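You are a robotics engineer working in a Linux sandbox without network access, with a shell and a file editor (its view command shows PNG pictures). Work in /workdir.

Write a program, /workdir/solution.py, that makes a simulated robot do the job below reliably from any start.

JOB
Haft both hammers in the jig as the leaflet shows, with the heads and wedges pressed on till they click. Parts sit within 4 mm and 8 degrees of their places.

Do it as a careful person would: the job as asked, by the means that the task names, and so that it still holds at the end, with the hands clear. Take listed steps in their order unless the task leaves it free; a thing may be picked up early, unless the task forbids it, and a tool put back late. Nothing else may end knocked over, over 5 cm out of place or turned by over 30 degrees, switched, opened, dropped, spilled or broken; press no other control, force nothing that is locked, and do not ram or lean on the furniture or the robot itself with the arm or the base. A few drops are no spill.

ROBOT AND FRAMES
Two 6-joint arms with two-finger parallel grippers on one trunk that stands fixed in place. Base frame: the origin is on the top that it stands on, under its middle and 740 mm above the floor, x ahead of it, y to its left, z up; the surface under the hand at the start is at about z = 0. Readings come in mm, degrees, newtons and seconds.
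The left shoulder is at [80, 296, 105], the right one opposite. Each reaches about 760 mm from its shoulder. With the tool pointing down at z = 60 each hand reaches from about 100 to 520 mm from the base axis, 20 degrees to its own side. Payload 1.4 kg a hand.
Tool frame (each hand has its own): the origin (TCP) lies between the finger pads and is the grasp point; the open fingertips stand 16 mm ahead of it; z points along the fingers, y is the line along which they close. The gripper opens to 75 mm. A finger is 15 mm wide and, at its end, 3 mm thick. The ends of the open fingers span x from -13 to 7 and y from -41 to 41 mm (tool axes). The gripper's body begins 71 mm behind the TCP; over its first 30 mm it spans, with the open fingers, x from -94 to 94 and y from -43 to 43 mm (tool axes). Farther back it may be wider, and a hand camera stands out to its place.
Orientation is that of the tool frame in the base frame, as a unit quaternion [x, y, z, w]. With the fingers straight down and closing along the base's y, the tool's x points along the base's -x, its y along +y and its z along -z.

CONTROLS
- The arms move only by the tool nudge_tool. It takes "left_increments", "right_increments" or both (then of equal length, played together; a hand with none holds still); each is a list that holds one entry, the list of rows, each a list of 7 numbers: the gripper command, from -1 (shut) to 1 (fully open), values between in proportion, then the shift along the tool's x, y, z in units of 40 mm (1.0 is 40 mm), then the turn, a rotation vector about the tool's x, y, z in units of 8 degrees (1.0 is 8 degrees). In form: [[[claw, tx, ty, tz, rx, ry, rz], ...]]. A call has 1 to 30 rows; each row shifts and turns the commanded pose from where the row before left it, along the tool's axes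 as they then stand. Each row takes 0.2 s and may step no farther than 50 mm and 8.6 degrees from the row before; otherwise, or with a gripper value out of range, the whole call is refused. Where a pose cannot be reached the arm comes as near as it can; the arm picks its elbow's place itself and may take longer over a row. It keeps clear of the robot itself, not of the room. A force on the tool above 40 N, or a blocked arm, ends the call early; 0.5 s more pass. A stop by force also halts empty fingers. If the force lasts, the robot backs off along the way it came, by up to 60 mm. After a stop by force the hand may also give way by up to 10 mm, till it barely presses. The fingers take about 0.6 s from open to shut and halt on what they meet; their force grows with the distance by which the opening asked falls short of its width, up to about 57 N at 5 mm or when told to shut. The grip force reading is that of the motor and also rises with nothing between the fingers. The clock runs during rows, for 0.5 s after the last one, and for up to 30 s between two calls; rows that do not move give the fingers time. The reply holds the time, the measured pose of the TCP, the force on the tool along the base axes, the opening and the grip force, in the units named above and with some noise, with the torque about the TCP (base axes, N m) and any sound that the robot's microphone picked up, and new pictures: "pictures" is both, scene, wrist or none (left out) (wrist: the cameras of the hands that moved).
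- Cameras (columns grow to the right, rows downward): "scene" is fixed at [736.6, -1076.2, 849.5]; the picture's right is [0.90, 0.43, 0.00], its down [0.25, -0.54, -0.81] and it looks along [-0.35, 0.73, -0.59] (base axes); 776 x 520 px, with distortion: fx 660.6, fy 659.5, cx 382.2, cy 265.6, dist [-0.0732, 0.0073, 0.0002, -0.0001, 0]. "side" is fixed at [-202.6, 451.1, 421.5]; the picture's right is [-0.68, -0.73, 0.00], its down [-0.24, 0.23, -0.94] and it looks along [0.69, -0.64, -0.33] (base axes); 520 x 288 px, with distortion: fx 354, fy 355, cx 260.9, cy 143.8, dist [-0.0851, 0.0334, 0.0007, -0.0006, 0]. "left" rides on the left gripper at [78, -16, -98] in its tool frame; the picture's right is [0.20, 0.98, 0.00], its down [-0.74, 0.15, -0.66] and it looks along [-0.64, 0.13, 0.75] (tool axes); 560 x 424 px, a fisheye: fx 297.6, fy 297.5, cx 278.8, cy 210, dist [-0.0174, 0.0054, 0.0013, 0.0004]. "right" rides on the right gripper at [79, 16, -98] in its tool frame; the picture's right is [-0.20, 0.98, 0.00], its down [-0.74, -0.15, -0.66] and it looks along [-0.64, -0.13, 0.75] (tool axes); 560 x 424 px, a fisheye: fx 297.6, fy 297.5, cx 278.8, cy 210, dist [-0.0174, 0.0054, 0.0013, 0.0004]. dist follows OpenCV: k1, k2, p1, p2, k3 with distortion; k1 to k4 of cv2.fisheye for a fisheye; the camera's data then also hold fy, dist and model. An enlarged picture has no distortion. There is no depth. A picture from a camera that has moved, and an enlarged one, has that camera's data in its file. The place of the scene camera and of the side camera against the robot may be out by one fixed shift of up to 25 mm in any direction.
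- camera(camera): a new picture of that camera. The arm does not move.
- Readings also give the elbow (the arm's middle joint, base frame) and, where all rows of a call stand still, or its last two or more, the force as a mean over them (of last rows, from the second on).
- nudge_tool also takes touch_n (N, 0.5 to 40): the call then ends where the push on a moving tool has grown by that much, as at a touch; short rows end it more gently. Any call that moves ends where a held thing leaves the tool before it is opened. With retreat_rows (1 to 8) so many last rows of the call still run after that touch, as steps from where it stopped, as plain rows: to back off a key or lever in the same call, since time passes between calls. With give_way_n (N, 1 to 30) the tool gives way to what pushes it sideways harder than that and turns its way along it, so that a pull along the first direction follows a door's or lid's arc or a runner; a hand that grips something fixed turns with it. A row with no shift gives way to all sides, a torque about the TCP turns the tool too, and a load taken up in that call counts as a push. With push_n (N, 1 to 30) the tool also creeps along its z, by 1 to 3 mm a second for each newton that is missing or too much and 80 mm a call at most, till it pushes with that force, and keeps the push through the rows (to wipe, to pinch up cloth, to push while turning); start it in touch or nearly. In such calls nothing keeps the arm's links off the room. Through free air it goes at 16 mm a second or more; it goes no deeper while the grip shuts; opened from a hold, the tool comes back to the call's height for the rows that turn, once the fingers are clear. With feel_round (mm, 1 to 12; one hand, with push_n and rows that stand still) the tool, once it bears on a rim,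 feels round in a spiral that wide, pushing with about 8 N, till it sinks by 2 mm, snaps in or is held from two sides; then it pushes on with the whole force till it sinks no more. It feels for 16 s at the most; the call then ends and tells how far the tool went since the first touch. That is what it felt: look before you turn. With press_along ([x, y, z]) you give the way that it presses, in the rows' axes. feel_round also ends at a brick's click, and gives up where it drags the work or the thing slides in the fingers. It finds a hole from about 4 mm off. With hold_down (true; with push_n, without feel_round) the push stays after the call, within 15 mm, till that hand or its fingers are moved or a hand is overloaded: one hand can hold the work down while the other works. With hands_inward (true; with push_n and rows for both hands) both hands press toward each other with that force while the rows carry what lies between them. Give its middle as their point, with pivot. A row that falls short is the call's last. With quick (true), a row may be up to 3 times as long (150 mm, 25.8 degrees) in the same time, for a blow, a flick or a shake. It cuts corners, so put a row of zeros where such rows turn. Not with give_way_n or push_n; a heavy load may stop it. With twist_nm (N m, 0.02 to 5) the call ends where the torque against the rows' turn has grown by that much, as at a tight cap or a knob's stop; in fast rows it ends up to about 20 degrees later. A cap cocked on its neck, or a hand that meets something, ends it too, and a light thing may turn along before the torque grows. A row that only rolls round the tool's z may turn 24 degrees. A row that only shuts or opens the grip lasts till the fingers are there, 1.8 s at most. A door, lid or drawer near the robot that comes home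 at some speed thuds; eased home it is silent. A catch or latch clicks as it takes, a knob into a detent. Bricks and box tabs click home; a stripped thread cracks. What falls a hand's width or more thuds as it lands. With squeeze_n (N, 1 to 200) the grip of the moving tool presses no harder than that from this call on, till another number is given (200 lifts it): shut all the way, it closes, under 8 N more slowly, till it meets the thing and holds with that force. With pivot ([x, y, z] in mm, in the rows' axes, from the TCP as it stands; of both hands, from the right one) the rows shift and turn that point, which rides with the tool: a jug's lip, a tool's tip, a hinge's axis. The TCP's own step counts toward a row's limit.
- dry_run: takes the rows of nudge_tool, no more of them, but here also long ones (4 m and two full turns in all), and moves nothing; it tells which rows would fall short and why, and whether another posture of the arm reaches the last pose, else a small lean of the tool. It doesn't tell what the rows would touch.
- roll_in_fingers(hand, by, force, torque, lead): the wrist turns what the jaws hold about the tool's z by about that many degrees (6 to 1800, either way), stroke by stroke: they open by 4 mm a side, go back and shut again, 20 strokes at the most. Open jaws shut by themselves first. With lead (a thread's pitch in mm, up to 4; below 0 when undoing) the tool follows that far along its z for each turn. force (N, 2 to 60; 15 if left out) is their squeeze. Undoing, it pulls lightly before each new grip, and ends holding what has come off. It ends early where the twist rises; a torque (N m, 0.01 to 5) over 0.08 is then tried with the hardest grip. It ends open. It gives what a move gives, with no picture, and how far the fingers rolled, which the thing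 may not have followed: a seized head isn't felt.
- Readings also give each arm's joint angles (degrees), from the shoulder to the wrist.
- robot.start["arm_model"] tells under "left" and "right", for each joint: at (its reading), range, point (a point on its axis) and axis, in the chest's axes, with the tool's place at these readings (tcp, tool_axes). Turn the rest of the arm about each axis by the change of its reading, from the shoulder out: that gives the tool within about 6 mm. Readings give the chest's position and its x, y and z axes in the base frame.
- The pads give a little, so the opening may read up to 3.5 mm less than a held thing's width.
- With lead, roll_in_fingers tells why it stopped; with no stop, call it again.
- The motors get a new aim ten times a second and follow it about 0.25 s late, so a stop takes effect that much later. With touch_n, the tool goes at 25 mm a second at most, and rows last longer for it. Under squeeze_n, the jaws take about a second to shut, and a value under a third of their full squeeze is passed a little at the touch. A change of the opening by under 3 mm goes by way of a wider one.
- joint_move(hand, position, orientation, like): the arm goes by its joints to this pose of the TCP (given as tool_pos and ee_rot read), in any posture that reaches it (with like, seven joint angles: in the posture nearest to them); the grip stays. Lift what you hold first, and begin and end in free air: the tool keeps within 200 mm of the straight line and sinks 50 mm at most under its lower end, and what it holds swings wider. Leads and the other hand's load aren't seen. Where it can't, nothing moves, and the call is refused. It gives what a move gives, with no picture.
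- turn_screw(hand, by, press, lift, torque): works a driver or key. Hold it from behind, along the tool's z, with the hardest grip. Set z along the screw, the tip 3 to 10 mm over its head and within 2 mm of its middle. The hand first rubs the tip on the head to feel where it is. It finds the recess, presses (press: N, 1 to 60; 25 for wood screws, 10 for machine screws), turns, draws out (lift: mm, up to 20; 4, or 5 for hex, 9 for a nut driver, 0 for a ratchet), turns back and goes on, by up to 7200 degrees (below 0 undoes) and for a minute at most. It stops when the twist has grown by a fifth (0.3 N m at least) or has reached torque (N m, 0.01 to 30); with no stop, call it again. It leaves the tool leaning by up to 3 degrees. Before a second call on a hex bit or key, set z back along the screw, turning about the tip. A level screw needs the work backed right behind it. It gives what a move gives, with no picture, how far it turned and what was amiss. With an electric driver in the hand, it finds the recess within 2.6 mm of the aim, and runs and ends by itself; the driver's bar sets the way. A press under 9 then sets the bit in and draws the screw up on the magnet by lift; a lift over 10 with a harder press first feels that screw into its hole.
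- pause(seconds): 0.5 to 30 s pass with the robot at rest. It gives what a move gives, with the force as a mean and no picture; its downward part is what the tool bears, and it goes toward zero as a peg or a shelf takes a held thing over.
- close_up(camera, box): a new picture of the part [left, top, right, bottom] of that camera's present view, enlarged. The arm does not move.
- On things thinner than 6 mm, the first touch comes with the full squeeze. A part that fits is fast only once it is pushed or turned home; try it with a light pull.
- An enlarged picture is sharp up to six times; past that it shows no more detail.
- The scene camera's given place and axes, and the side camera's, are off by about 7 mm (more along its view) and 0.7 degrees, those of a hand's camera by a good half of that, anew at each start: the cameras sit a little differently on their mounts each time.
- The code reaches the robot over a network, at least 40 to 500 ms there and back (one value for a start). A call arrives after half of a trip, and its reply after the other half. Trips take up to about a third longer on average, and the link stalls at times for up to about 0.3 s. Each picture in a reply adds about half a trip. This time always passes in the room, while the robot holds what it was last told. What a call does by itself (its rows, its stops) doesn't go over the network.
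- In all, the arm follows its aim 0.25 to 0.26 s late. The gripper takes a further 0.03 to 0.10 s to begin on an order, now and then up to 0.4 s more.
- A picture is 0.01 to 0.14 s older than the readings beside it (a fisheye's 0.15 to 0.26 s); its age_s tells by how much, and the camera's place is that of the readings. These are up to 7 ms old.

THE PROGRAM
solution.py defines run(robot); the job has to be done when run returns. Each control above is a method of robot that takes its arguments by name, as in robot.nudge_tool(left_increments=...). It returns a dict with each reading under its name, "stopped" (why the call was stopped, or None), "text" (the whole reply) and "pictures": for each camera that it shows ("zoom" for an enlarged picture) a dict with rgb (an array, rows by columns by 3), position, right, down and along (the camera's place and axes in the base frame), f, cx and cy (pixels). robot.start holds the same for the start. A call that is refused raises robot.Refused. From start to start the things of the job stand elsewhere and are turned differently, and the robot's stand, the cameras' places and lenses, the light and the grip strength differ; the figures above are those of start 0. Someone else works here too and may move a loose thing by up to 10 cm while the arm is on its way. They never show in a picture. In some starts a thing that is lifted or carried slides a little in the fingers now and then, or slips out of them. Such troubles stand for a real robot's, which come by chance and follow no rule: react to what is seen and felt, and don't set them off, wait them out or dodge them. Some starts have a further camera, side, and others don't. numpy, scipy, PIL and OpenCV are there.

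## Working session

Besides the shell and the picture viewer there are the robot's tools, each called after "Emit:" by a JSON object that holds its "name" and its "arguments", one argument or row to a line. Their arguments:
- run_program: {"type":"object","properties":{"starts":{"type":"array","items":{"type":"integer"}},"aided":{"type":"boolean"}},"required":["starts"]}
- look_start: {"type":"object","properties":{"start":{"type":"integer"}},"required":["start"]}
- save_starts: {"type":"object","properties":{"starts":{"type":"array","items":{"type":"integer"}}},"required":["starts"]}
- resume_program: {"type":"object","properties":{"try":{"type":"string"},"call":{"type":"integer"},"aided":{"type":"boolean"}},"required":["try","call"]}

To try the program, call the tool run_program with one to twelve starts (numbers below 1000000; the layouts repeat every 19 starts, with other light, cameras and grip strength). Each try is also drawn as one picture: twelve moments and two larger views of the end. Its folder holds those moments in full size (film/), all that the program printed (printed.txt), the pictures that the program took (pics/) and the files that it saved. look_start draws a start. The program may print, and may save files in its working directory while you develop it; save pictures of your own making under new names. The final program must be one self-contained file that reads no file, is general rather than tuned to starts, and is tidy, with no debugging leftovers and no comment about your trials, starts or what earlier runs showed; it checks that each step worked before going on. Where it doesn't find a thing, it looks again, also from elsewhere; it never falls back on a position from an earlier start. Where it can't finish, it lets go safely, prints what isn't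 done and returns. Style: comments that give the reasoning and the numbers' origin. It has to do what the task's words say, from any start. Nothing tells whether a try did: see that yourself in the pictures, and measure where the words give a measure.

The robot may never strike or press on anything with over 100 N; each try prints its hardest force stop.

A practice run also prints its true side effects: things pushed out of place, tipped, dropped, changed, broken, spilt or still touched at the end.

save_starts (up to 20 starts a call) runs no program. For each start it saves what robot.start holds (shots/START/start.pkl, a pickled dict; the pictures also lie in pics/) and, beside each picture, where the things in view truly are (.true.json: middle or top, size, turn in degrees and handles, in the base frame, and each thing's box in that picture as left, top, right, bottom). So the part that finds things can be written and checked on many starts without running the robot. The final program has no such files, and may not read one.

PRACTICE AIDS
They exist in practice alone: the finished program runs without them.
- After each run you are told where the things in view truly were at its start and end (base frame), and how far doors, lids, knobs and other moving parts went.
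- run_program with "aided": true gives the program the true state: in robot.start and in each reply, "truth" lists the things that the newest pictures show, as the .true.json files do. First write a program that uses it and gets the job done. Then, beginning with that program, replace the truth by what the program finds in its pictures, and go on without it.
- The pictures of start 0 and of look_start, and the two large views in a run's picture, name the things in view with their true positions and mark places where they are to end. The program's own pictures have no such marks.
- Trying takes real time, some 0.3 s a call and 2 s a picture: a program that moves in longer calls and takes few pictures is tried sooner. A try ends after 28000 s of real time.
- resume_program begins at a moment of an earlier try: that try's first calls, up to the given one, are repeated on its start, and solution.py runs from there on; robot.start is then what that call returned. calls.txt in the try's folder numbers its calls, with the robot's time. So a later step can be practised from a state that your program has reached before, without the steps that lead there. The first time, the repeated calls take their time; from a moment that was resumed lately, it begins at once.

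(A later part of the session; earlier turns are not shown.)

```bash
cd /workdir; cat src/00_head.py src/10_geometry.py src/20_solids.py src/25_things.py
```

```text
"""Haft two hammers in the jig: shafts, then heads, then wedges, as the leaflet shows."""

import collections
import itertools

import cv2
import numpy as np
from scipy.spatial import ConvexHull
from scipy.spatial.transform import Rotation


# ---------------------------------------------------------------------------
# Poses (4 x 4 matrices, mm and degrees) and the arm's kinematics
# ---------------------------------------------------------------------------

def pose(p=(0, 0, 0), R=None):
    T = np.eye(4)
    T[:3, 3] = p
    if R is not None:
        T[:3, :3] = R
    return T


def shift(x=0.0, y=0.0, z=0.0):
    return pose((x, y, z))


def turn(x=0.0, y=0.0, z=0.0):
    """The turn by a rotation vector in degrees."""
    return pose(R=cv2.Rodrigues(np.radians([x, y, z]))[0])


def inv(T):
    return pose(-T[:3, :3].T @ T[:3, 3], T[:3, :3].T)


def apply(T, points):
    return np.asarray(points, float) @ T[:3, :3].T + T[:3, 3]


def rotvec(T):
    return np.degrees(Rotation.from_matrix(T[:3, :3]).as_rotvec())


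def step(v):
    """The pose for six numbers: a shift and a rotation vector."""
    return shift(*v[:3]) @ turn(*v[3:6])


def gap(A, B):
    """The six numbers that lead from pose A to pose B, in A's axes."""
    D = inv(A) @ B
    return np.concatenate([D[:3, 3], rotvec(D)])


def carry(D):
    """The matrix that turns a small step of a frame into that of a frame fixed to it at D."""
    R, p = D[:3, :3].T, D[:3, 3]
    return np.block([[R, np.radians(R @ np.cross(np.eye(3), p).T)], [np.zeros((3, 3)), R]])


def between(A, B, share):
    return A @ step(share * gap(A, B))


def norm(v):
    return np.linalg.norm(v, axis=-1)


def unit(v):
    return v / np.maximum(norm(v), 1e-9)[..., None]


def heading(v):
    return np.degrees(np.arctan2(v[1], v[0]))


def wrap(angle):
    return (angle + 180) % 360 - 180


def angle_between(a, b):
    return np.degrees(np.arccos(np.clip(unit(a) @ unit(b), -1, 1)))


UP = np.array([0, 0, 1.0])
DOWN = turn(y=180)      # fingers down, closing along y, camera toward -x


class Kinematics:
    """One arm. Its lengths are those of robot.start["arm_model"], turned to the
    readings HOME, at which the upper arm stands upright and the tool points down."""

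    HOME = np.array([0, 0, 90, 90, 90, 0.0])
    LOW = np.array([-148, -88, 2, -88, 2, -118.0])
    HIGH = np.array([173, 118, 175, 88, 178, 118.0])
    POINTS = np.array([[0, 0, 64], [20, 0, 105], [20, 0, 369], [265, 0, 429], [265, 0, 355], [265, 0, 355.0]])
    TOOL = shift(221, 0, 188.7) @ DOWN

    def __init__(self, hand):
        s = self.sign = 1 if hand == "right" else -1
        self.foot = np.array([60, -300.0 * s, 0])
        self.axes = np.array([[0, 0, s], [0, 1, 0], [0, 1, 0], [0, 1, 0], [-s, 0, 0], [0, 0, -s]], float)

    def links(self, q):
        """How each of the six links is displaced from its place at HOME."""
        T, out = pose(self.foot), []
        for point, axis, angle in zip(self.POINTS, self.axes, q - self.HOME):
            M = turn(*(axis * angle))
            M[:3, 3] = point - M[:3, :3] @ point
            T = T @ M
            out.append(T)
        return out

    def forward(self, q):
        return self.links(q)[5] @ self.TOOL

    def rates(self, q, point):
        """How a point on the hand moves (mm) and turns (degrees) for a degree of each joint."""
        links = self.links(q)
        axes = np.array([L[:3, :3] @ axis for L, axis in zip(links, self.axes)])
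        pivots = np.array([apply(L, p) for L, p in zip(links, self.POINTS)])
        return np.vstack([np.radians(np.cross(axes, point - pivots)).T, axes.T])

    def inverse(self, T):
        """The joints for a tool pose, and the room left to the nearest joint limit
        (degrees; below zero out of reach). The last two axes meet in the wrist
        point, which fixes the arm's plane; the rest is a triangle in that plane."""
        x, z = T[:3, 0], T[:3, 2]
        wrist = T[:3, 3] - 44 * x - 166.3 * z - self.foot
        swing = np.arctan2(wrist[1], wrist[0])
        out, across = np.array([np.cos(swing), np.sin(swing), 0]), np.array([-np.sin(swing), np.cos(swing), 0])
        rise = np.arctan2(z[2], z @ out)
        r = np.hypot(wrist[0], wrist[1]) - 74 * np.cos(rise) - 20
        h = wrist[2] - 74 * np.sin(rise) - 105
        upper, fore = 264.0, np.hypot(245, 60)
        bend = np.arccos(np.clip((r * r + h * h - upper ** 2 - fore ** 2) / (2 * upper * fore), -1, 1))
        shoulder = 90 - np.degrees(np.arctan2(h, r) + np.arctan2(fore * np.sin(bend), upper + fore * np.cos(bend)))
        elbow = np.degrees(bend + np.arctan2(60, 245))
        x0 = np.sin(rise) * out - [0, 0, np.cos(rise)]
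        q = np.array([self.sign * np.degrees(swing), shoulder, elbow,
                      wrap(90 - np.degrees(rise) - shoulder - elbow),
                      90 - self.sign * np.degrees(np.arcsin(np.clip(z @ across, -1, 1))),
                      self.sign * np.degrees(np.arctan2(x @ np.cross(z, x0), x @ x0))])
        return q, min((upper + fore - np.hypot(r, h)) / 2, (q - self.LOW).min(), (self.HIGH - q).min())

# ---------------------------------------------------------------------------
# Shapes of the things, for matching their outlines to pictures
# ---------------------------------------------------------------------------

WOOD, STEEL, HOLE, METAL, MAT = range(5)


def oval(a, b, n=32):
    t = np.arange(n) * 2 * np.pi / n
    return np.stack([a * np.cos(t), b * np.sin(t)], 1)


def oblong(a, b, r=0.0):
    """A rectangle of half sides a and b with corners rounded to r."""
    t = np.radians([0, 22.5, 45, 67.5, 90] if r else [45])
    return np.vstack([np.stack([r * np.cos(t + k * np.pi / 2) + sx * (a - r),
                                r * np.sin(t + k * np.pi / 2) + sy * (b - r)], 1)
                      for k, (sx, sy) in enumerate([(1, 1), (-1, 1), (-1, -1), (1, -1)])])


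def stack(sections, axis=2):
    """Rings of points from (place along the axis, outline) pairs."""
    rings = np.array([np.c_[outline, np.full(len(outline), at)] for at, outline in sections])
    return np.roll(rings, axis + 1, axis=2)


class Solid:
    """A body skinned over stacks of rings, with flat marks (rims of holes) on it.
    It keeps short bits of edge with the normals of the faces on their two sides,
    and the convex slices between the rings, which tell what it hides."""

    def __init__(self, bodies, marks=(), pitch=3.0):
        edges, self.slices = [], []
        for rings, material in bodies:
            ahead = np.roll(rings, -1, axis=1)
            axis = unit(rings[-1].mean(0) - rings[0].mean(0))
            sides = unit(np.cross(ahead[1:] - rings[:-1], rings[1:] - ahead[:-1]))
            cap = np.broadcast_to(axis, sides[:1].shape)
            faces = np.concatenate([-cap, sides, cap])
            edges.append((rings, ahead, faces[:-1], faces[1:], material))
            edges.append((rings[:-1], rings[1:], np.roll(sides, 1, axis=1), sides, material))
            for low, high in zip(rings, rings[1:]):
                if np.ptp(np.r_[low, high] @ axis) > 0.05:
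                    planes = ConvexHull(np.r_[low, high], qhull_options="QJ").equations
                    self.slices.append(planes[np.unique(planes.round(2), axis=0, return_index=True)[1]])
        for ring, normal, material in marks:
            face = np.broadcast_to(np.array(normal, float), ring.shape)
            ahead = np.roll(ring, -1, axis=0)
            outward = unit(np.cross(ahead - ring, face))
            outward *= np.sign(((ring - ring.mean(0)) * outward).sum(1))[:, None]
            edges.append((ring, ahead, face, 1e-3 * outward - face, -1 - material))
        rows = np.vstack([np.c_[np.hstack([np.reshape(v, (-1, 3)) for v in e[:4]]), np.full(np.size(e[0]) // 3, e[4])]
                          for e in edges])
        length = norm(rows[:, 3:6] - rows[:, :3])
        rows, length = rows[length > 1e-3], length[length > 1e-3]
        count = np.ceil(length / pitch).astype(int)
        share = np.concatenate([(np.arange(n) + 0.5) / n for n in count])[:, None]
        rows = np.repeat(rows, count, axis=0)
        self.points = rows[:, :3] + share * (rows[:, 3:6] - rows[:, :3])
        self.along = unit(rows[:, 3:6] - rows[:, :3])
        self.left, self.right = rows[:, 6:9], rows[:, 9:12]
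        self.is_mark = rows[:, 12] < 0
        self.material = np.where(self.is_mark, -1 - rows[:, 12], rows[:, 12]).astype(int)
        self.smooth = (self.left * self.right).sum(1) > np.cos(np.radians(28))
        self.corners = np.vstack([rings.reshape(-1, 3) for rings, _ in bodies])
        self.boxes = np.array([[rings.min((0, 1)), rings.max((0, 1))] for rings, _ in bodies])
        self.middle = (self.corners.min(0) + self.corners.max(0)) / 2
        self.radius = norm(self.corners - self.middle).max()

    def hides(self, eye, points, grow=0.0):
        """Which points lie behind or in this body, grown by some mm, as seen from the eye."""
        rays, hidden = points - eye, np.zeros(len(points), bool)
        for planes in self.slices:
            room = grow - planes[:, :3] @ eye - planes[:, 3]
            rate = rays @ planes[:, :3].T
            t = room / np.where(np.abs(rate) < 1e-9, 1e-9, rate)
            hidden |= np.where(rate < 0, t, 0).max(1) < np.minimum(np.where(rate >= 0, t, 1).min(1), 1)
        return hidden

    def outline(self, eye):
        """The bits of edge that bound the body or a mark as seen from the eye: their
        indices, and their outward normals at right angles to the line of sight."""
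        rays = unit(self.points - eye)
        a, b = (self.left * rays).sum(1), (self.right * rays).sum(1)
        chosen = np.flatnonzero(np.where(self.is_mark, a < -0.15, a * b < 0))
        rays, middle = rays[chosen], unit(self.left[chosen] + self.right[chosen])
        normals = unit(np.cross(self.along[chosen], rays))
        normals *= np.sign((normals * middle).sum(1))[:, None]
        rounded = unit(middle - rays * (middle * rays).sum(1)[:, None])
        return chosen, np.where(self.smooth[chosen, None], rounded, normals)



# All sizes below were measured on enlarged pictures. Each part's frame has the axes
# that it has in the finished job: x along the jig, y toward the leaflet, z up.

JIG_TOP, SOCKET_FLOOR, RACK_TOP, WEDGE_LENGTH, WEDGE_IN_RACK = 74.0, 14.0, 21.0, 26.0, 10.0


def rim(a, b, x, z):
    """The mouth of an oval hole in a face that looks up (z above zero) or down."""
    return np.c_[oval(a, b) + [x, 0], np.full(32, z)], (0, 0, np.sign(z)), HOLE


def shaft_shape(length, a, b, shoulder, tenon):
    """From the butt, at the origin, by way of the neck to the shoulder and the tenon."""
    profile = [(0, .9), (.008, 1), (.3, 1), (.4, .94), (.5, .89), (.6, .81), (.7, .72),
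               (.8, .69), (.9, .74), (.96, .83), (1, .86)]
    rings = [(at * shoulder, oval(a * k, b * k)) for at, k in profile]
    return Solid([(stack(rings + [(shoulder + 0.01, oval(*tenon)), (length, oval(*tenon))]), WOOD)])


def turned(profile):
    """A round body along x from (x, radius) pairs."""
    return stack([(x, oval(r, r)) for x, r in profile], 0)


def ball_pein_shape():
    ball = [(32 + 11 * np.sin(t), 11 * np.cos(t)) for t in np.radians(np.arange(-40, 81, 15))]
    return Solid([(stack([(z, oblong(17, 11, 4)) for z in (-12, 12)]), STEEL),
                  (turned([(17, 9), (20, 8)] + ball), STEEL),
                  (turned([(-37, 11.5), (-26, 11.5), (-21, 8), (-17, 9)]), STEEL),
                  (turned([(-43.5, 9.5), (-42.5, 11.5), (-37, 11.5)]), METAL)],
                 [rim(9.5, 6.5, 0, z) for z in (-12, 12)])


def cross_pein_shape():
    bar = [(-45, 13.5), (29, 13.5), (59.3, 2.4), (60, 1.8)]
    return Solid([(stack([(x, oblong(13.3, h, 0.6)) for x, h in bar], 0), STEEL),
                  (stack([(x, oblong(h, h, 3)) for x, h in ((-50, 11.5), (-49, 13.3), (-45, 13.3))], 0), METAL)],
                 [rim(11.7, 7.9, 0, z) for z in (-13.5, 13.5)])


def wedge_shape(width, material):
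    """From the thin end, at the origin, up to the thick one."""
    return Solid([(stack([(0, oblong(0.6, width / 2)), (WEDGE_LENGTH, oblong(2, width / 2))]), material)], pitch=1.0)


def finger_shape(side):
    """One finger in the tool's axes, with its pad at y = 0: a plate with a straight
    edge on the camera's side, which widens and thickens toward the hand."""
    sections = [(-71, -98, 27, 4), (-59, -95, 27, 4), (-46, -66, 21.4, 3.8), (-30, -45, 14.7, 1.8),
                (-11, -28.4, 7, 0.5), (14.5, -6.6, 2.5, 0)]
    rings = [(z, np.array([[7, 0], [7, thick], [x, thick], [x, relief]])) for z, x, thick, relief in sections]
    rings.append((16, np.array([[6, 0], [6, 1.9], [-5, 1.9], [-5, 0]])))
    return stack([(z, (ring * [1, side])[::side]) for z, ring in rings])


FINGERS = {side: Solid([(finger_shape(side), STEEL)]) for side in (1, -1)}
OPEN_FINGERS = Solid([(finger_shape(side)[2:] + [0, 37.5 * side, 0], STEEL) for side in (1, -1)])
PALM = Solid([(stack([(z, oblong(52, 44) - [46, 0]) for z in (-95, -71)]), STEEL)])

SHAPES = {
    "jig": Solid([(stack([(z, oblong(112 - d, 52 - d, 1.5)) for z, d in ((0, 1), (1, 0), (13, 0), (14, 1))]), STEEL),
                  (stack([(z, oblong(100, 32, 4)) for z in (14, JIG_TOP)]), WOOD)],
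                 [rim(13.6, 10.1, -65, JIG_TOP), rim(16.6, 12.1, 65, JIG_TOP)]),
    "rack": Solid([(stack([(z, oblong(42, 20, 3)) for z in (0, RACK_TOP)]), WOOD)]),
    "hickory shaft": shaft_shape(250, 13, 9.5, 226, (9, 6)),
    "ash shaft": shaft_shape(275, 16, 11.5, 248, (11, 7.3)),
    "ball pein head": ball_pein_shape(),
    "cross pein head": cross_pein_shape(),
    "narrow wedge": wedge_shape(10, METAL),
    "wide wedge": wedge_shape(13, WOOD),        # brass has the tint of wood
}

# The leaflet puts the ball pein on the hickory shaft, in the jig's left socket, and the
# cross pein on the ash shaft, in the right one; both striking faces look to the left.
Hammer = collections.namedtuple("Hammer", "shaft head wedge socket length butt head_height head_width slot")
HAMMERS = [Hammer("hickory shaft", "ball pein head", "narrow wedge", -65, 250, (26, 19), 24, 23, -22),
           Hammer("ash shaft", "cross pein head", "wide wedge", 65, 275, (32, 23), 27, 27, 22)]
WEIGHTS = {"hickory shaft": 0.6, "ash shaft": 0.9, "ball pein head": 2.2, "cross pein head": 3.5,
           "narrow wedge": 0.0, "wide wedge": 0.0, "rack": 0.5}      # newtons
```

```bash
cd /workdir; cat src/30_vision.py src/40_belief.py src/50_arm.py
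```

```text
# ---------------------------------------------------------------------------
# Pictures, and fitting outlines to them
# ---------------------------------------------------------------------------

def soft(x):
    return 1 / (1 + np.exp(-np.clip(x, -30, 30)))


def tints(rgb):
    """Log red over green, log green over blue and log brightness. The first two
    do not change with shadow; the offset of 8 tames the grain in dark pixels."""
    rgb = rgb + np.float32(8)
    return np.stack([np.log(rgb[..., 0] / rgb[..., 1]), np.log(rgb[..., 1] / rgb[..., 2]),
                     np.log(rgb @ np.float32([0.3, 0.5, 0.2]))], -1)


class View:
    """A picture with its camera. Colours are taken relative to the green mat, which
    cancels the light and the camera's cast. Where the mat's tints aren't known yet,
    it is the least red of the large bright areas."""

    def __init__(self, picture, mat=None):
        self.rgb = cv2.GaussianBlur(np.asarray(picture["rgb"], np.float32), (0, 0), 0.7)
        self.size = np.array(self.rgb.shape[1::-1])
        axes = np.array([picture["right"], picture["down"], picture["along"]], float).T
        self.told = pose(picture["position"], Rotation.from_matrix(axes).as_matrix())
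        self.f = np.array([picture["f"], picture.get("fy", picture["f"])], float)
        self.centre = np.array([picture["cx"], picture["cy"]], float)
        self.model, self.dist = picture.get("model"), np.array(picture.get("dist", np.zeros(5)), float)
        every = tints(cv2.resize(self.rgb, None, fx=0.25, fy=0.25, interpolation=cv2.INTER_AREA)).reshape(-1, 3)
        if mat is None:
            bright = every[every[:, 2] > np.percentile(every[:, 2], 85) - 0.75]
            mat = np.median(bright[np.abs(bright[:, 0] - np.percentile(bright[:, 0], 12)) < 0.04], axis=0)
        green = every[(norm(every[:, :2] - mat[:2]) < 0.07) & (every[:, 2] > mat[2] - 0.9)]
        self.mat = mat if len(green) < 0.1 * len(every) else np.append(mat[:2], np.percentile(green[:, 2], 65))

    def project(self, points):
        """Pixels of points given in the camera's frame."""
        xy, z, k = points[..., :2], points[..., 2:], self.dist
        if self.model == "fisheye":
            r = np.maximum(norm(xy)[..., None], 1e-9)
            t = np.arctan2(r, z)
            return self.centre + self.f * xy / r * t * np.polyval([k[3], k[2], k[1], k[0], 1], t * t)
        xy = np.where(z > 1, xy / np.maximum(z, 1), 1e3)
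        r2 = np.minimum((xy * xy).sum(-1, keepdims=True), 1.5)
        return self.centre + self.f * xy * (1 + k[0] * r2 + k[1] * r2 * r2)

    def covers(self, pixels, border=3):
        inside = ((pixels >= border) & (pixels <= self.size - 1 - border)).all(-1)
        return inside & (norm(pixels - self.centre) < 305) if self.model == "fisheye" else inside

    def colours(self, pixels):
        flat = np.float32(pixels).reshape(-1, 2)
        rows = np.resize(flat, (-(-len(flat) // 512), 512, 2))
        rgb = cv2.remap(self.rgb, rows, None, cv2.INTER_LINEAR, borderMode=cv2.BORDER_REPLICATE)
        return rgb.reshape(-1, 3)[:len(flat)].reshape(*pixels.shape[:-1], 3)

    def likeness(self, rgb):
        """How much colours look like each material, 0 to 1. Against the mat, greys read
        about +0.27 red and -0.2 yellow, the woods over +0.5 red; the blackened steel is
        under half as bright even on its lit side."""
        red, yellow, light = np.moveaxis(tints(rgb) - self.mat, -1, 0)
        wood = soft((red + 0.5 * yellow - 0.38) / 0.05)
        not_green = soft((red - yellow - 0.17) / 0.04)
        steel = (1 - wood) * np.maximum(not_green * soft((-0.3 - light) / 0.08), soft((-1.0 - light) / 0.08))
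        metal = (1 - wood) * not_green * soft((light + 0.9) / 0.15)
        mat = (1 - wood) * (1 - not_green) * soft((light + 1.0) / 0.08)
        return np.stack([wood, steel, soft(-light / 0.4), metal, mat], -1)


class Edges:
    """What a picture shows across the outline that a solid would have at the pose T (in
    the camera's frame): for each bit of the outline, how strong a fitting edge is at each
    pixel's distance along its normal, up to reach. Screens are what may stand in the way:
    (solid, its pose in the camera's frame, a margin)."""

    def __init__(self, view, solid, T, reach, screens, most=260):
        eye = inv(T)[:3, 3]
        chosen, normals = solid.outline(eye)
        points = solid.points[chosen]
        pixels = view.project(apply(T, points))
        keep = np.flatnonzero(view.covers(pixels))
        cell = 3.0      # pixels: edges nearer than this to each other would tell the same twice
        while True:
            cells = np.floor(pixels[keep] / cell) @ [1, 4096] + 0.1 * solid.material[chosen[keep]]
            keep = keep[np.unique(cells, return_index=True)[1]]
            if len(keep) <= most:
                break
            cell *= 1.4
        lifted = points[keep] + 0.4 * normals[keep] + 0.8 * unit(eye - points[keep])
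        keep = keep[~solid.hides(eye, lifted)]
        for other, place, margin in screens:
            keep = keep[~other.hides(inv(place)[:3, 3], apply(inv(place) @ T, points[keep]), margin)]
        self.count, self.reach = len(keep), reach
        if not self.count:
            return
        self.points, self.normals, self.pixels = points[keep], normals[keep], pixels[keep]
        self.material = solid.material[chosen[keep]]
        across = view.project(apply(T, self.points + 0.1 * self.normals)) - self.pixels
        self.scale = norm(across) / 0.1       # pixels per mm
        self.lever = np.c_[self.normals, np.radians(np.cross(self.points, self.normals))] * self.scale[:, None]
        across = unit(across)
        line = self.pixels[:, None] + np.arange(-reach - 2, reach + 3.0)[:, None] * across[:, None]
        aside = across[:, None, ::-1] * [1.2, -1.2]
        rgb = (view.colours(line - aside) + view.colours(line) + view.colours(line + aside)) / 3
        like = view.likeness(rgb)[np.arange(self.count), :, self.material]
        drop = np.clip(like[:, :-4] - like[:, 4:], 0, 1)
        fits = np.where(self.material[:, None] == HOLE, np.minimum(8 * drop, 1), 0.3 * like[:, :-4] + 0.7 * drop)
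        self.slope = norm(rgb[:, 3:-1] - rgb[:, 1:-3]) / 2 * view.covers(line[:, 2:-2], 1)
        self.strength = fits * self.slope / (self.slope + 5)

    def peaks(self):
        """The four best edges on each normal: offsets to a fraction of a pixel, strengths."""
        s, row = self.slope, np.arange(self.count)[:, None]
        top = (s[:, 1:-1] > s[:, :-2]) & (s[:, 1:-1] >= s[:, 2:])
        strength = np.where(top, self.strength[:, 1:-1], 0)
        best = np.argsort(-strength, axis=1)[:, :4]
        before, at, after = s[row, best], s[row, best + 1], s[row, best + 2]
        fraction = 0.5 * (after - before) / np.maximum(2 * at - before - after, 1e-6)
        return best + 1 - self.reach + np.clip(fraction, -0.5, 0.5), strength[row, best]


class Fit:
    """Finds the step x from an expected pose T (in the camera's frame; prior is the
    covariance of x) that lays a solid's outline on a picture's edges. share is then the
    part of the visible outline that lies on an edge, and found counts those bits."""

    def __init__(self, view, solid, T, prior, screens=()):
        self.view, self.solid, self.T, self.prior, self.screens = view, solid, T, prior, screens
        self.x, self.cov, self.share, self.found = np.zeros(6), prior, 0.0, 0
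        if self.measure(1).count < 8:
            return
        doubt = np.sqrt(np.percentile((self.edges.lever @ prior * self.edges.lever).sum(1), 80))     # pixels
        last = max(0.8, 0.12 * np.median(self.edges.scale))      # the shapes are good to a tenth of a mm or two
        if doubt > 3 * last:
            self.search(int(min(3 * doubt + 4, 90)))
        for width in np.geomspace(np.clip(doubt, 2 * last, 6 * last), last, 4):
            self.refine(width, last)

    def measure(self, reach):
        self.edges = Edges(self.view, self.solid, self.T @ step(self.x), reach, self.screens)
        return self.edges

    def rates(self):
        """How many pixels each bit of the outline moves outward for each part of x."""
        return self.edges.lever @ carry(turn(*self.x[3:]))

    def search(self, reach, rounds=6, tries=500):
        """A wide search for a first hold: draws of x are scored by the edge strength
        under their outlines, and the draws close in on the best ones."""
        random, cov = np.random.default_rng(0), self.prior * 1.5
        for _ in range(rounds):
            if self.measure(reach).count < 8:
                return
            draws = random.standard_normal((tries, 6)) @ np.linalg.cholesky(cov).T
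            moved = draws @ self.rates().T
            blur = float(np.clip(0.2 * moved.std(), 1.0, 12))
            field = np.pad(cv2.GaussianBlur(self.edges.strength, (0, 1), blur, sigmaY=1e-3), ((0, 0), (1, 1)))
            index = np.clip(np.rint(moved + reach + 1), 0, field.shape[1] - 1).astype(int)
            total = self.x + draws
            score = field[np.arange(len(field)), index].mean(1)
            score *= np.exp(-0.01 * (total @ np.linalg.inv(self.prior) * total).sum(1))
            best = draws[np.argsort(-score)[:tries // 20]]
            self.x = self.x + best[:6].mean(0)
            cov = np.cov(best.T) + 0.08 * cov

    def refine(self, width, last):
        """Least squares to the nearest strong edges within a band (pixels)."""
        self.share, self.found = 0.0, 0
        if self.measure(int(3 * width + 3)).count < 8:
            return
        rates, (offsets, strengths) = self.rates(), self.edges.peaks()
        dx, row, pull = np.zeros(6), np.arange(len(rates)), np.linalg.inv(self.prior)
        for _ in range(4):
            trust = strengths * np.exp(-0.5 * ((offsets - (rates @ dx)[:, None]) / (1.5 * width)) ** 2)
            best = trust.argmax(1)
            # Neighbouring bits share their errors, so each counts as if twice as vague.
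            weight = trust[row, best] / max(width, 2 * last) ** 2
            self.cov = np.linalg.inv(rates.T @ (weight[:, None] * rates) + pull)
            dx = self.cov @ (rates.T @ (weight * offsets[row, best]) - pull @ self.x)
        self.x = self.x + dx
        self.hits = (strengths[row, best] > 0.1) & (np.abs(offsets[row, best] - rates @ dx) < 2 * width)
        self.share, self.found = self.hits.mean(), self.hits.sum()


# ---------------------------------------------------------------------------
# What is known, and how well
# ---------------------------------------------------------------------------

def spread(sizes, frame=None):
    """The covariance of a pose's error from six standard deviations. These hold in its own
    axes, or in those of another frame, in which the pose is then given."""
    A = np.diag(np.asarray(sizes, float)) if frame is None else carry(frame) * sizes
    return A @ A.T


class Belief:
    """Everything that is known only roughly, as one Kalman filter: the joints' errors,
    the cameras' mountings and the things' poses. Each unknown is six numbers. Since their
    errors are kept together, two things seen in one picture are known against each other
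    far better than either is known in the room."""

    def __init__(self):
        self.slots, self.anchors, self.used = {}, {}, set()
        self.x, self.cov = np.zeros(0), np.zeros((0, 0))

    def __getitem__(self, name):
        self.used.add(name)
        x, anchor = self.x[self.slots[name]], self.anchors[name]
        return x.copy() if anchor is None else anchor @ step(x)

    def rates(self, f):
        """The pose that f() works out from the unknowns, and its derivative by them."""
        self.used = set()
        T, J = f(), np.zeros((6, len(self.x)))
        for slot in [self.slots[name] for name in self.used]:
            for i in range(slot.start, slot.stop):
                self.x[i] += 0.01
                D = inv(T) @ f()
                self.x[i] -= 0.01
                J[:, i] = 100 * np.r_[D[:3, 3], np.degrees(D[[2, 0, 1], [1, 2, 0]] - D[[1, 2, 0], [2, 0, 1]]) / 2]
        return T, J

    def doubt(self, f):
        """The standard deviations of the pose f()."""
        J = self.rates(f)[1]
        return np.sqrt(np.diag(J @ self.cov @ J.T))

    def set(self, name, value, error):
        """Starts an unknown anew: as a pose, as a function of the others that gives a pose,
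        or (None) as six plain numbers about zero."""
        if name not in self.slots:
            self.slots[name] = slice(len(self.x), len(self.x) + 6)
            self.x, self.cov = np.pad(self.x, (0, 6)), np.pad(self.cov, (0, 6))
        anchor, J = self.rates(value) if callable(value) else (value, np.zeros((6, len(self.x))))
        slot, shared = self.slots[name], J @ self.cov
        own = shared @ J.T + error
        self.cov[slot], self.cov[:, slot] = shared, shared.T
        self.cov[slot, slot], self.x[slot], self.anchors[name] = own, 0, anchor

    def loosen(self, name, error):
        self.cov[self.slots[name], self.slots[name]] += error

    def fade(self, name, keep, error):
        """Lets an unknown that wanders about zero forget all but a share of its past."""
        slot = self.slots[name]
        self.x[slot] *= keep
        self.cov[slot] *= keep
        self.cov[:, slot] *= keep
        self.loosen(name, (1 - keep ** 2) * error)

    def learn(self, f, fit, error):
        """Takes in a fit of the pose f(). error is what no fit can get below."""
        weight = np.linalg.inv(fit.cov) - np.linalg.inv(fit.prior)
        blunt = np.linalg.inv(np.eye(6) + weight @ error)
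        weight, pull = blunt @ weight, blunt @ np.linalg.solve(fit.cov, fit.x)
        before = self.x.copy()
        for _ in range(2):      # once more from the new estimate, as turns of some degrees aren't linear
            T, J = self.rates(f)
            now = gap(fit.T, T)
            J = np.linalg.solve(carry(turn(*now[3:])), J)
            gain = self.cov @ J.T @ np.linalg.inv(np.eye(6) + weight @ J @ self.cov @ J.T)
            self.x = before + gain @ (pull - weight @ (now + J @ (before - self.x)))
        self.cov = self.cov - gain @ weight @ J @ self.cov
        self.cov = (self.cov + self.cov.T) / 2


# ---------------------------------------------------------------------------
# Moving an arm
# ---------------------------------------------------------------------------

class Trouble(Exception):
    """A step did not go as planned."""


class Arm(Kinematics):
    """An arm with soft, sticky joints. Poses here are true ones, as far as the joints'
    errors are known; joint angles are as the motors read them."""

    # From pressing on the table: each joint is a spring (N m per degree) between its
    # command and its reading, and it moves only when they differ by STICK degrees.
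    SPRINGS = np.radians([80, 80, 80, 10, 10, 10])
    STICK = 0.42
    # From views of the jig in many postures: the arm's foot and its readings are off by
    # fixed amounts, and these by a little more that changes from posture to posture.
    FOOT = spread([7, 3.5, 1.5, 0.15, 0.15, 0.1])
    OFFSETS = spread([0.6, 0.6, 0.6, 2, 2, 3])
    PLAY = spread([0.1, 0.12, 0.12, 0.2, 0.2, 0.2])

    def __init__(self, robot, hand, belief):
        super().__init__(hand)
        self.robot, self.hand, self.belief = robot, hand, belief
        belief.set((hand, "foot"), pose(self.foot), self.FOOT)
        belief.set((hand, "offsets"), None, self.OFFSETS)
        belief.set((hand, "play"), None, self.PLAY)
        self.q, self.clicks = None, 0
        self.read(robot.start)
        self.command, self.goal = self.forward(self.q), self.q      # the commanded pose; the angles meant by it
        self.lead, self.trim = np.zeros(6), np.zeros(6)
        self.opening, self.held = 75.0, None

    def read(self, reply):
        turned_to = Rotation.from_quat(reply[self.hand + "_ee_rot"]).as_matrix()
        self.is_at(self.inverse(pose(reply[self.hand + "_tool_pos"], turned_to))[0])
        self.width = reply[self.hand + "_gripper_width"]
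        self.clicks += "snap" in reply["text"] or "click" in reply["text"]

    def is_at(self, q):
        if self.q is not None:
            self.belief.fade((self.hand, "play"), np.exp(-0.01 - norm(q - self.q) / 40), self.PLAY)
        self.q = q

    def errors(self):
        return self.belief[self.hand, "offsets"] + self.belief[self.hand, "play"]

    def stand(self):
        return self.belief[self.hand, "foot"] @ shift(*-self.foot)

    def tool(self, q=None):
        return self.stand() @ self.forward((self.q if q is None else q) + self.errors())

    def solve(self, T):
        """The readings at which the tool truly is at T, and the room to their limits."""
        q, room = self.inverse(inv(self.stand()) @ T)
        q = q - self.errors()
        return q, min(room + 2, (q - self.LOW).min(), (self.HIGH - q).min())

    def strain(self, q, force, point):
        """How far the commands must lie beyond the joints for a point of the tool
        to push with a force (base axes)."""
        rates = self.rates(q, apply(self.forward(q), point))[:3]
        return np.degrees(rates).T @ force / 1000 / self.SPRINGS

    def aim(self, q, push=0.0, point=(0, 0, 0)):
        """The joint commands that hold the arm and its load at q while it pushes down."""
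        aim = q + self.trim + self.STICK * self.lead + self.strain(q, -push * UP, point)
        if self.held:
            aim = aim + self.strain(q, WEIGHTS[self.held] * UP, apply(self.belief[self.held], SHAPES[self.held].middle))
        return np.clip(aim, self.LOW + 1.5, self.HIGH - 1.5)

    def send(self, aims, pace, **options):
        """Leads the commanded pose through joint commands, by pace mm a row at most."""
        rows, q = [], self.inverse(self.command)[0]
        for aim in aims:
            for count in itertools.count(1):
                poses = [self.command] + [self.forward(q + (aim - q) * (k + 1) / count) for k in range(count)]
                steps = np.array([gap(A, B) for A, B in zip(poses, poses[1:])])
                if norm(steps[:, :3]).max() <= pace and norm(steps[:, 3:]).max() <= min(8, pace / 2):
                    break
            rows += [[self.opening / 37.5 - 1, *(s / [40, 40, 40, 8, 8, 8]).tolist()] for s in steps]
            q, self.command = aim, poses[-1]
        for first in range(0, len(rows), 30):
            reply = self.robot.nudge_tool(**{self.hand + "_increments": [rows[first:first + 30]]}, **options)
            self.read(reply)
            if reply["stopped"]:
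                self.take_stock()
                raise Trouble(f"the {self.hand} arm was stopped: {reply['stopped']}")

    def take_stock(self):
        """Rows only tell changes. This sets the command outright, to where the arm is."""
        self.goal, self.lead = self.q, np.zeros(6)
        T = self.forward(self.aim(self.q))
        try:
            self.read(self.robot.joint_move(hand=self.hand, position=T[:3, 3].tolist(),
                                            orientation=Rotation.from_matrix(T[:3, :3]).as_quat().tolist()))
        except self.robot.Refused:
            pass
        self.command = T

    def follow(self, path, pace=40.0, push=0.0, point=(0, 0, 0), rest=0):
        """Goes through joint angles. Each command leads its joint by what friction takes."""
        aims = []
        for q in path:
            self.lead = np.clip(self.lead + (q - self.goal) / 0.15, -1, 1)
            self.goal = q
            aims.append(self.aim(q, push, point))
        self.send(aims + aims[-1:] * rest, pace)

    def straight(self, T, pace=15.0, **options):
        """Goes to a pose along a straight line."""
        start = self.tool(self.goal)
        way = gap(start, T)
        count = int(max(norm(way[:3]) / (0.7 * pace), norm(way[3:]) / 5)) + 1
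        solved = [self.solve(start @ step(way * (k + 1) / count)) for k in range(count)]
        if min(room for _, room in solved) < 0:
            raise Trouble(f"the {self.hand} arm cannot reach there")
        self.follow([q for q, _ in solved], pace, **options)

    def settle(self, T, point=(0, 0, 0), within=(1, 1, 1.5, 1, 1, 1), tries=6):
        """Brings a point of the tool to its place at the pose T, within so many mm and degrees
        (base axes). A joint lands only within 0.17 degrees of its aim, so of all sets
        of joints the one is moved that leaves the least error, this scatter included."""
        for attempt in range(tries + 1):
            now = self.tool()
            miss = np.r_[apply(T, point) - apply(now, point), rotvec(T @ inv(now))] / within
            if norm(miss[:2]) < 1 and np.abs(miss).max() < 1 or attempt == tries:
                return attempt < tries
            rates, best = self.rates(self.q, apply(self.forward(self.q), point)) / np.c_[list(within)], (np.inf, None)
            for moved in list(itertools.product((0, 1), repeat=6))[1:]:
                dq = np.linalg.lstsq(rates * moved, miss, rcond=None)[0] * moved
                left = norm(miss - rates @ dq) ** 2 + (0.17 * norm(rates.T)) ** 2 @ moved
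                best = min(best, (left, dq), key=lambda pair: pair[0])
            self.goal, self.lead = self.q, np.sign(best[1]) * (np.abs(best[1]) > 0.02)
            self.follow([self.q + best[1]], 15)
            self.trim = np.clip(self.trim + 0.6 * np.abs(self.lead) * (self.goal - self.q), -1.2, 1.2)

    def plumb(self, q, point):
        """The turn of one joint that lowers a point of the tool by 1 mm, most nearly
        straight down. While one joint turns, friction keeps the others where they are."""
        rates = self.rates(q, apply(self.forward(q), point))[:3]
        joint = min((1, 2, 3), key=lambda j: np.hypot(norm(rates[:2, j]), 0.5) / abs(rates[2, j]))
        return -np.eye(6)[joint] / rates[2, joint]

    def grip(self, opening, **options):
        self.opening = opening
        self.send([self.inverse(self.command)[0]] * 3, 40, **options)
```

```bash
cd /workdir; cat src/60_bench.py src/70_sight.py
```

```text
# ---------------------------------------------------------------------------
# The things on the bench, and keeping clear of them
# ---------------------------------------------------------------------------

def beads(start, end, radius, count):
    return np.c_[np.linspace(start, end, count), np.full(count, radius)]


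class Balls:
    """Spheres (x, y, z, radius) that stand for an arm."""

    def __init__(self, balls):
        self.balls = balls

    def hides(self, eye, points, grow=0.0):
        rays, to = points - eye, self.balls[:, :3] - eye
        t = np.clip(rays @ to.T / (norm(rays) ** 2)[:, None], 0, 1)
        return (norm(t[..., None] * rays[:, None] - to) < self.balls[:, 3] + grow).any(1)


def moved(T, balls):
    return np.c_[apply(T, balls[:, :3]), balls[:, 3]]


def apart(a, b):
    return (norm(a[:, None, :3] - b[:, :3]) - a[:, None, 3] - b[:, 3]).min()


# The arm's links at HOME, link by link, from pictures; the base's size is what the
# controller keeps the hand's camera away from.
LINKS = [np.array([[0, 0, 20, 47], [0, 0, 50, 47], [20, 0, 105, 51.0]]),
         beads((20, 0, 160), (20, 0, 369), 38, 6),
         beads((70, 0, 425), (265, 0, 429), 38, 6),
         np.array([[265, 0, 385, 38], [315, 0, 355, 42.0]]),
         np.array([[265, 0, 355, 38.0]])]
POLE = beads((0, 0, 20), (0, 0, 320), 48, 7)


def hand_balls(side, opening):
    """The fingertips, and the rest of the hand with its camera, in the tool's frame."""
    rows = [(14, 5, -5, 2, 3), (7, 5, -11, 2.2, 3), (-1, 4, -17, 2.8, 3), (-11, 3, -24, 3.8, 4),
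            (-22, 1, -32, 6, 4), (-35, -1, -43, 9, 4), (-48, -3, -60, 11, 4), (-62, -6, -86, 13.5, 5)]
    fingers = [beads((x0, s * (opening / 2 + r), z), (x1, s * (opening / 2 + r), z), r, n)
               for z, x0, x1, r, n in rows for s in (1, -1)]
    body = [beads((-6, y, -85), (-86, y, -85), 14, 4) for y in (-31, 0, 31)]
    body += [beads((-44, 0, -115), (-44, 0, -140), 32, 2), [[-85, 0, -107, 22]],
             beads((5, 3 * side, -116), (60, 13 * side, -108), 8, 4), [[80, 16 * side, -100, 20]]]
    return np.vstack(fingers[:8]), np.vstack(fingers[8:] + body)


class Bench:
    """The arms, and the things that have been found."""

    def __init__(self, robot):
        self.robot, self.belief, self.things = robot, Belief(), []
        self.arms = [Arm(robot, hand, self.belief) for hand in ("left", "right")]

    def put(self, name, value, error):
        self.belief.set(name, value, error)
        if name not in self.things:
            self.things.append(name)

    def place(self, name):
        """A thing's pose. A held thing's unknown is its pose in the hand."""
        for arm in self.arms:
            if arm.held == name:
                return arm.tool() @ self.belief[name]
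        return self.belief[name]

    def links(self, arm, q):
        links = arm.stand() @ np.array(arm.links(q + arm.errors()))
        return [moved(L, balls) for L, balls in zip(links, LINKS)], links[5] @ arm.TOOL

    def balls(self, arm, q=None):
        links, tool = self.links(arm, arm.q if q is None else q)
        return np.vstack(links + [moved(tool, b) for b in hand_balls(arm.sign, arm.width)])

    def travel(self, arm, goal, pace=45.0):
        """Goes to joint angles by a clear way: straight if it can, else by way of postures
        drawn at random, which two trees, from the start and from the goal, reach out to."""
        space, start = Space(self, arm), arm.goal
        ends = [(q, space.clearance(q)) for q in (start, goal)]

        def far(a, b):      # about the most that any part of the arm moves, in mm
            return norm((a - b) * [7, 7, 6, 4.5, 3, 2.5])

        def clear(a, b):
            count = int(far(a, b) / 15) + 1
            for k in sorted(range(1, count + 1), key=lambda k: k * 0.618 % 1):
                q = a + (b - a) * k / count
                if space.clearance(q) < min(22, *[room - 2 + 0.15 * far(q, end) for end, room in ends]):
                    return False
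            return True

        paths, random = [], np.random.default_rng(0)
        trees = [[[start]], [[goal]]]
        if clear(start, goal):
            paths.append([start, goal])
        for k in range(0 if paths else 500):
            q = start + (goal - start) * random.uniform(-0.1, 1.1)
            q = np.clip(q + random.standard_normal(6) * random.uniform(5, 30), arm.LOW + 6, arm.HIGH - 6)
            if space.clearance(q) < 22 or arm.inverse(arm.forward(q))[1] < 5:
                continue
            nearest = [min(tree, key=lambda way: far(way[-1], q) + 100 * len(way)) for tree in trees]
            reached = [clear(way[-1], q) for way in nearest]
            if all(reached):
                paths.append(nearest[0] + [q] + nearest[1][::-1])
            for tree, way, ok in zip(trees, nearest, reached):
                tree.extend([way + [q]] * ok)
            if len(paths) >= 4 or paths and k > 80:
                break
        if not paths:
            raise Trouble(f"no clear way for the {arm.hand} arm")
        path = min(paths, key=lambda way: sum(map(far, way, way[1:])))
        legs = []
        for a, b in zip(path, path[1:]):        # each leg starts and ends gently, for the wrist's sake
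            count = int(far(a, b) / pace) + 2
            legs += [a + (b - a) * (0.4 * s + 0.6 * np.sin(s * np.pi / 2) ** 2) for s in np.arange(1, count + 1) / count]
        arm.trim = np.zeros(6)
        arm.follow(legs, 48, rest=2)


class Space:
    """How much room one arm has, with the things and the other arm where they are now.
    The fingertips and the load may come as near as they like to the things in touching,
    which may also name the table."""

    def __init__(self, bench, arm, touching=(), opening=None, load=None, without=()):
        self.bench, self.arm, self.touches_table = bench, arm, "table" in touching
        self.tips, self.hand = hand_balls(arm.sign, max(arm.opening, arm.width) if opening is None else opening)
        self.load = np.zeros((0, 4))
        name, T = load or (arm.held, arm.held and bench.belief[arm.held])
        if name:
            low, high = SHAPES[name].corners.min(0), SHAPES[name].corners.max(0)
            half = np.eye(3)[np.argmax(high - low)] * np.max(high - low) / 2
            radius = np.sort(high - low)[1] * 0.6
            ends = (low + high) / 2 + np.outer([-1, 1], half - unit(half) * radius * 0.7)
            self.load = moved(T, beads(*ends, radius, int(2 * norm(half) / radius) + 1))
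        boxes = [(inv(bench.place(other) @ shift(*box.mean(0))), (box[1] - box[0]) / 2, other in touching)
                 for other in bench.things if other not in (name, arm.held, *without) for box in SHAPES[other].boxes]
        self.frames = np.array([box[0] for box in boxes]).reshape(-1, 4, 4)
        self.halves = np.array([box[1] for box in boxes]).reshape(-1, 1, 3)
        self.touched = np.array([box[2] for box in boxes], bool)
        self.others = np.vstack([POLE] + [bench.balls(other) for other in bench.arms if other is not arm])
        self.from_jig = inv(bench.place("jig")) if "jig" in bench.things else None

    def clearance(self, q):
        links, tool = self.bench.links(self.arm, q)
        near, hand = moved(tool, np.vstack([self.tips, self.load])), moved(tool, self.hand)
        balls = np.vstack([near, hand, *links[2:], links[1][2:]])
        local = balls[:, :3] @ self.frames[:, :3, :3].transpose(0, 2, 1) + self.frames[:, None, :3, 3]
        gaps = norm(np.maximum(np.abs(local) - self.halves, 0)) - balls[:, 3]
        gaps[self.touched, :len(near)] = np.inf
        room = [gaps.min(initial=np.inf), (balls[:, 2] - balls[:, 3])[len(near) * self.touches_table:].min(),
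                apart(balls[len(self.tips) - 4:], self.others) - 15,
                apart(np.vstack([near[len(self.tips) - 4:], hand]), np.vstack([*links[:2], links[2][:4]]))]
        if self.from_jig is not None:
            # The leaflet leans on the wall behind the jig: its foot is 155 mm from the
            # jig's middle, it slopes back by 35 degrees, and the wall is at 345 mm.
            _, y, z = apply(self.from_jig, balls[:, :3]).T
            behind = np.minimum((155 - y) * 0.82 + z * 0.57, 345 - y) - balls[:, 3]
            room.append(behind[len(near) * self.touches_table:].min())
        return min(room)

    def slack(self, poses, gap_needed=5.0):
        """What the worst of some tool poses has to spare, in mm or in degrees of a joint."""
        solved = [self.arm.solve(T) for T in poses]
        least = min(room for _, room in solved) - 4
        return least if least < 0 else min(least, *[self.clearance(q) - gap_needed for q, _ in solved])


# ---------------------------------------------------------------------------
# Looking
# ---------------------------------------------------------------------------

LEVEL = turn(y=90)      # a level tool that points along x, with its camera below


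def on_floor(solid, T):
    """A solid, turned by T, that touches the table with its middle over the origin."""
    return shift(z=-apply(T, solid.corners - solid.middle)[:, 2].min()) @ T @ shift(*-solid.middle)


def lying_poses(name):
    """The ways a thing can lie on the table with its middle at the origin and its length along x."""
    turns = [turn(z=-90) @ turn(x=-90)] if "shaft" in name else [turn(), turn(x=-90)] if "head" in name else [turn()]
    return [on_floor(SHAPES[name], T) for T in turns]


def on_table(name, T, mm, degrees):
    """The error of a pose that may be off along the table and about the upright."""
    roll = 6 if "shaft" in name else 0.3      # the oval shafts lie a little rolled at times
    frame = shift(*apply(T, SHAPES[name].middle))
    return spread([mm, mm, 0.4, 0.2, 0.2, degrees], inv(frame) @ T) + spread([0, 0, 0, 0, 0, roll])


class Camera:
    """A hand's camera or the scene camera. Its true mounting is one of the unknowns."""

    def __init__(self, bench, name, arm=None):
        self.bench, self.belief, self.name, self.arm = bench, bench.belief, name, arm
        self.view = self.wide = View(bench.robot.start["pictures"][name])
        self.mat = None
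        self.mount = inv(arm.forward(arm.q)) @ self.view.told if arm else self.view.told
        error = [2.5, 2.5, 5.5, 0.4, 0.4, 0.4] if arm else [14, 14, 18, 0.8, 0.8, 0.8]      # the data sheet's
        self.belief.set((name, "mount"), self.mount, spread(error))

    def pose(self):
        mount = self.belief[self.name, "mount"]
        return self.arm.tool() @ mount if self.arm else mount

    def faces(self, point):
        return self.wide.covers(self.wide.project(apply(inv(self.pose()), point)), -40)

    def shoot(self, points=None):
        """Takes a picture, enlarged around some points (base frame) if they are given."""
        size = self.wide.size - 1
        pixels = [0 * size, size] if points is None else self.wide.project(apply(inv(self.pose()), points))
        low, high = np.clip([np.min(pixels, axis=0) - 8, np.max(pixels, axis=0) + 8], 0, size)
        share = max(*(high - low) / size, 1 / 6)
        if share > 0.7:
            picture = self.bench.robot.camera(camera=self.name)["pictures"][self.name]
        else:
            middle = np.clip((low + high) / 2, share * size / 2, size - share * size / 2)
            box = np.r_[middle - share * size / 2, middle + share * size / 2].astype(int).tolist()
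            picture = self.bench.robot.close_up(camera=self.name, box=box)["pictures"]["zoom"]
        self.view = View(picture, self.mat)
        self.mat = self.view.mat
        if self.arm:
            self.arm.is_at(self.arm.inverse(self.view.told @ inv(self.mount))[0])

    def screens(self, but=()):
        """All that may hide something from this camera, with its pose in the camera's frame."""
        bench, screens = self.bench, []
        for arm in bench.arms:
            tool = arm.tool()
            screens += [(FINGERS[side], tool @ shift(y=side * arm.width / 2), 1.0) for side in FINGERS]
            screens.append((PALM, tool, 2.0))
            if arm is not self.arm:
                balls = bench.balls(arm)
                screens.append((Balls(balls[balls[:, 3] >= 14]), np.eye(4), 0.0))
        screens += [(SHAPES[name], bench.place(name), 0.5) for name in bench.things if name not in but]
        return [(solid, inv(self.pose()) @ T, margin) for solid, T, margin in screens]

    def fit(self, solid, place, error=0.0, screens=()):
        """Fits a solid, expected at place() and with some more error, to the latest picture."""
        def seen():
            return inv(self.pose()) @ place()

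        T, J = self.belief.rates(seen)
        # No fit is better than the shapes are known; that tells most along the line of sight.
        sight = inv(T)[:3, 3] - solid.middle
        floor = spread([0.1] * 3 + [0.1 + 8 / solid.radius] * 3, shift(*-solid.middle))
        floor[:3, :3] += np.outer(sight, sight) * (0.002 + 0.15 / solid.radius) ** 2
        fit = Fit(self.view, solid, T, J @ self.belief.cov @ J.T + error + floor, screens)
        fit.floor = floor
        return fit

    def learn(self, place, fit):
        self.belief.learn(lambda: inv(self.pose()) @ place(), fit, fit.floor)

    def see_fingers(self):
        """The open fingers show where on the hand the camera truly sits."""
        fit = self.fit(OPEN_FINGERS, self.arm.tool, screens=[(PALM, inv(self.pose()) @ self.arm.tool(), 2.0)])
        if fit.share > 0.6:
            self.learn(self.arm.tool, fit)

    def see(self, name, wider=(), least=0.6):
        """Looks for a thing where it is believed to be and, if it fits badly there, with each
        of the wider errors. Returns whether it was found; None if it is out of view."""
        def place():
            return self.bench.place(name)

        screens, best = self.screens([name]), None
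        for error in (0.0, *wider):
            fit = self.fit(SHAPES[name], place, error, screens)
            if best is None or fit.share > best[0].share + 0.05:
                best = fit, error
            if best[0].share > 0.85:
                break
        fit, error = best
        if fit.share < least or fit.found < 20:
            return None if fit.edges.count < 35 else False
        self.belief.loosen(name, error)
        self.learn(place, fit)
        return True

    def choose(self, guesses, mm, degrees, least=0.72):
        """Of some guesses (name, pose on the table), takes the one that fits best, if any does."""
        fits, screens = [], self.screens([name for name, _ in guesses])
        for name, T in guesses:
            fit = self.fit(SHAPES[name], lambda: T, on_table(name, T, mm, degrees), screens)
            fits.append((fit.share * (fit.found >= 40), name, T, fit))
        share, name, T, fit = max(fits, key=lambda entry: entry[0])
        if share < least:
            return None
        self.bench.put(name, T, on_table(name, T, 200, 30))     # the guess came from this picture and tells no more
        self.learn(lambda: self.bench.place(name), fit)
        return name

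    def spots(self, name, most=3):
        """Where on the table a thing may lie, by colour alone: poses at which points inside
        it show its material and points around it do not. The best come first."""
        solid, lying, eye = SHAPES[name], lying_poses(name)[0], self.pose()
        corners = apply(lying, solid.corners[-40:] if name == "jig" else solid.corners)
        half, middle = np.ptp(corners, axis=0) / 2, (corners.min(0) + corners.max(0)) / 2
        like = self.view.likeness(self.view.rgb)[..., STEEL if "head" in name else WOOD]
        grid = np.mgrid[-60:760:7, -620:620:7].reshape(2, -1).T
        centres = np.c_[grid, np.full(len(grid), middle[2])]

        def read(points):
            pixels = self.view.project(apply(inv(eye), points))
            index = np.clip(np.rint(pixels), 0, self.view.size - 1).astype(int)
            return np.where(self.view.covers(pixels), like[index[..., 1], index[..., 0]], 0.4)

        slant = norm(centres[:, :2] - eye[:2, 3]) / (eye[2, 3] - middle[2])
        keep = np.flatnonzero((read(centres) > 0.6) & (slant < 2.6))
        for other, T, margin in self.screens([name]):
            keep = keep[~other.hides(inv(T)[:3, 3], apply(inv(eye @ T), centres[keep]), margin + 3)]
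        if not len(keep):
            return []
        keep = keep[::len(keep) // 1500 + 1]
        centres, blur = centres[keep], half[2] * slant[keep] + 7
        inner = np.array([[x, y, 0] for x in np.linspace(-0.85, 0.85, 7) for y in (-0.4, 0.4)]) * half
        ring = np.array([[x, y, 0] for x in np.linspace(-0.8, 0.8, 5) for y in (-1, 1)] + [[-1, 0, 0], [1, 0, 0]] * 2)
        outer = ring * half + np.trunc(ring) * blur[:, None, None]
        yaws = np.arange(0, 180, 400 / half[0])
        scores = np.array([read(centres[:, None] + apply(turn(z=yaw), inner)).mean(1)
                           - read(centres[:, None] + apply(turn(z=yaw), outer)).mean(1) for yaw in yaws])
        found = []
        while len(found) < most and scores.max() > 0.55:
            yaw, at = np.unravel_index(scores.argmax(), scores.shape)
            found.append(shift(*centres[at, :2]) @ turn(z=yaws[yaw]))
            scores[:, norm(centres - centres[at]) < max(0.7 * half[0], 35)] = 0
        return found

    def find(self, wanted):
        """Searches a new picture for things that lie on the table, and enlarges each likely
        spot to tell which thing it is and which way round. Returns the names found."""
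        self.shoot()
        spots, found = [(name, spot) for name in wanted for spot in self.spots(name)], []
        tried = []
        for name, spot in spots:
            kind = name.split()[-1]
            known = [apply(self.bench.place(other), SHAPES[other].middle) for other in self.bench.things]
            if name in found or any(norm(p - spot[:3, 3])[()] < 40 for p in known + [p for k, p in tried if k == kind]):
                continue
            tried.append((kind, spot[:3, 3]))
            alike = [other for other in SHAPES if other.endswith(kind) and other not in self.bench.things]
            self.shoot(apply(spot @ lying_poses(name)[0], SHAPES[name].corners * 1.15))
            guesses = [(other, spot @ turn(z=yaw) @ T) for other in alike for T in lying_poses(other)
                       for yaw in ((0,) if kind == "rack" else (0, 180))]
            if kind == "jig":       # its front faces the robot
                guesses = [(other, T) for other, T in guesses if T[:3, 1] @ T[:3, 3] > 0]
            found.append(self.choose(guesses, 9, 6))
        return [name for name in found if name]

    def aimed(self, target, azimuth, elevation, distance, roll=0.0):
        """The tool pose from which the camera sees a point in the free part of its picture,
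        which is 20 degrees from the tool's z toward the fingers."""
        sight = shift(*target) @ turn(z=azimuth) @ turn(y=elevation) @ LEVEL @ shift(z=-distance)
        return sight @ turn(z=roll) @ turn(y=20) @ shift(*-self.mount[:3, 3])
```

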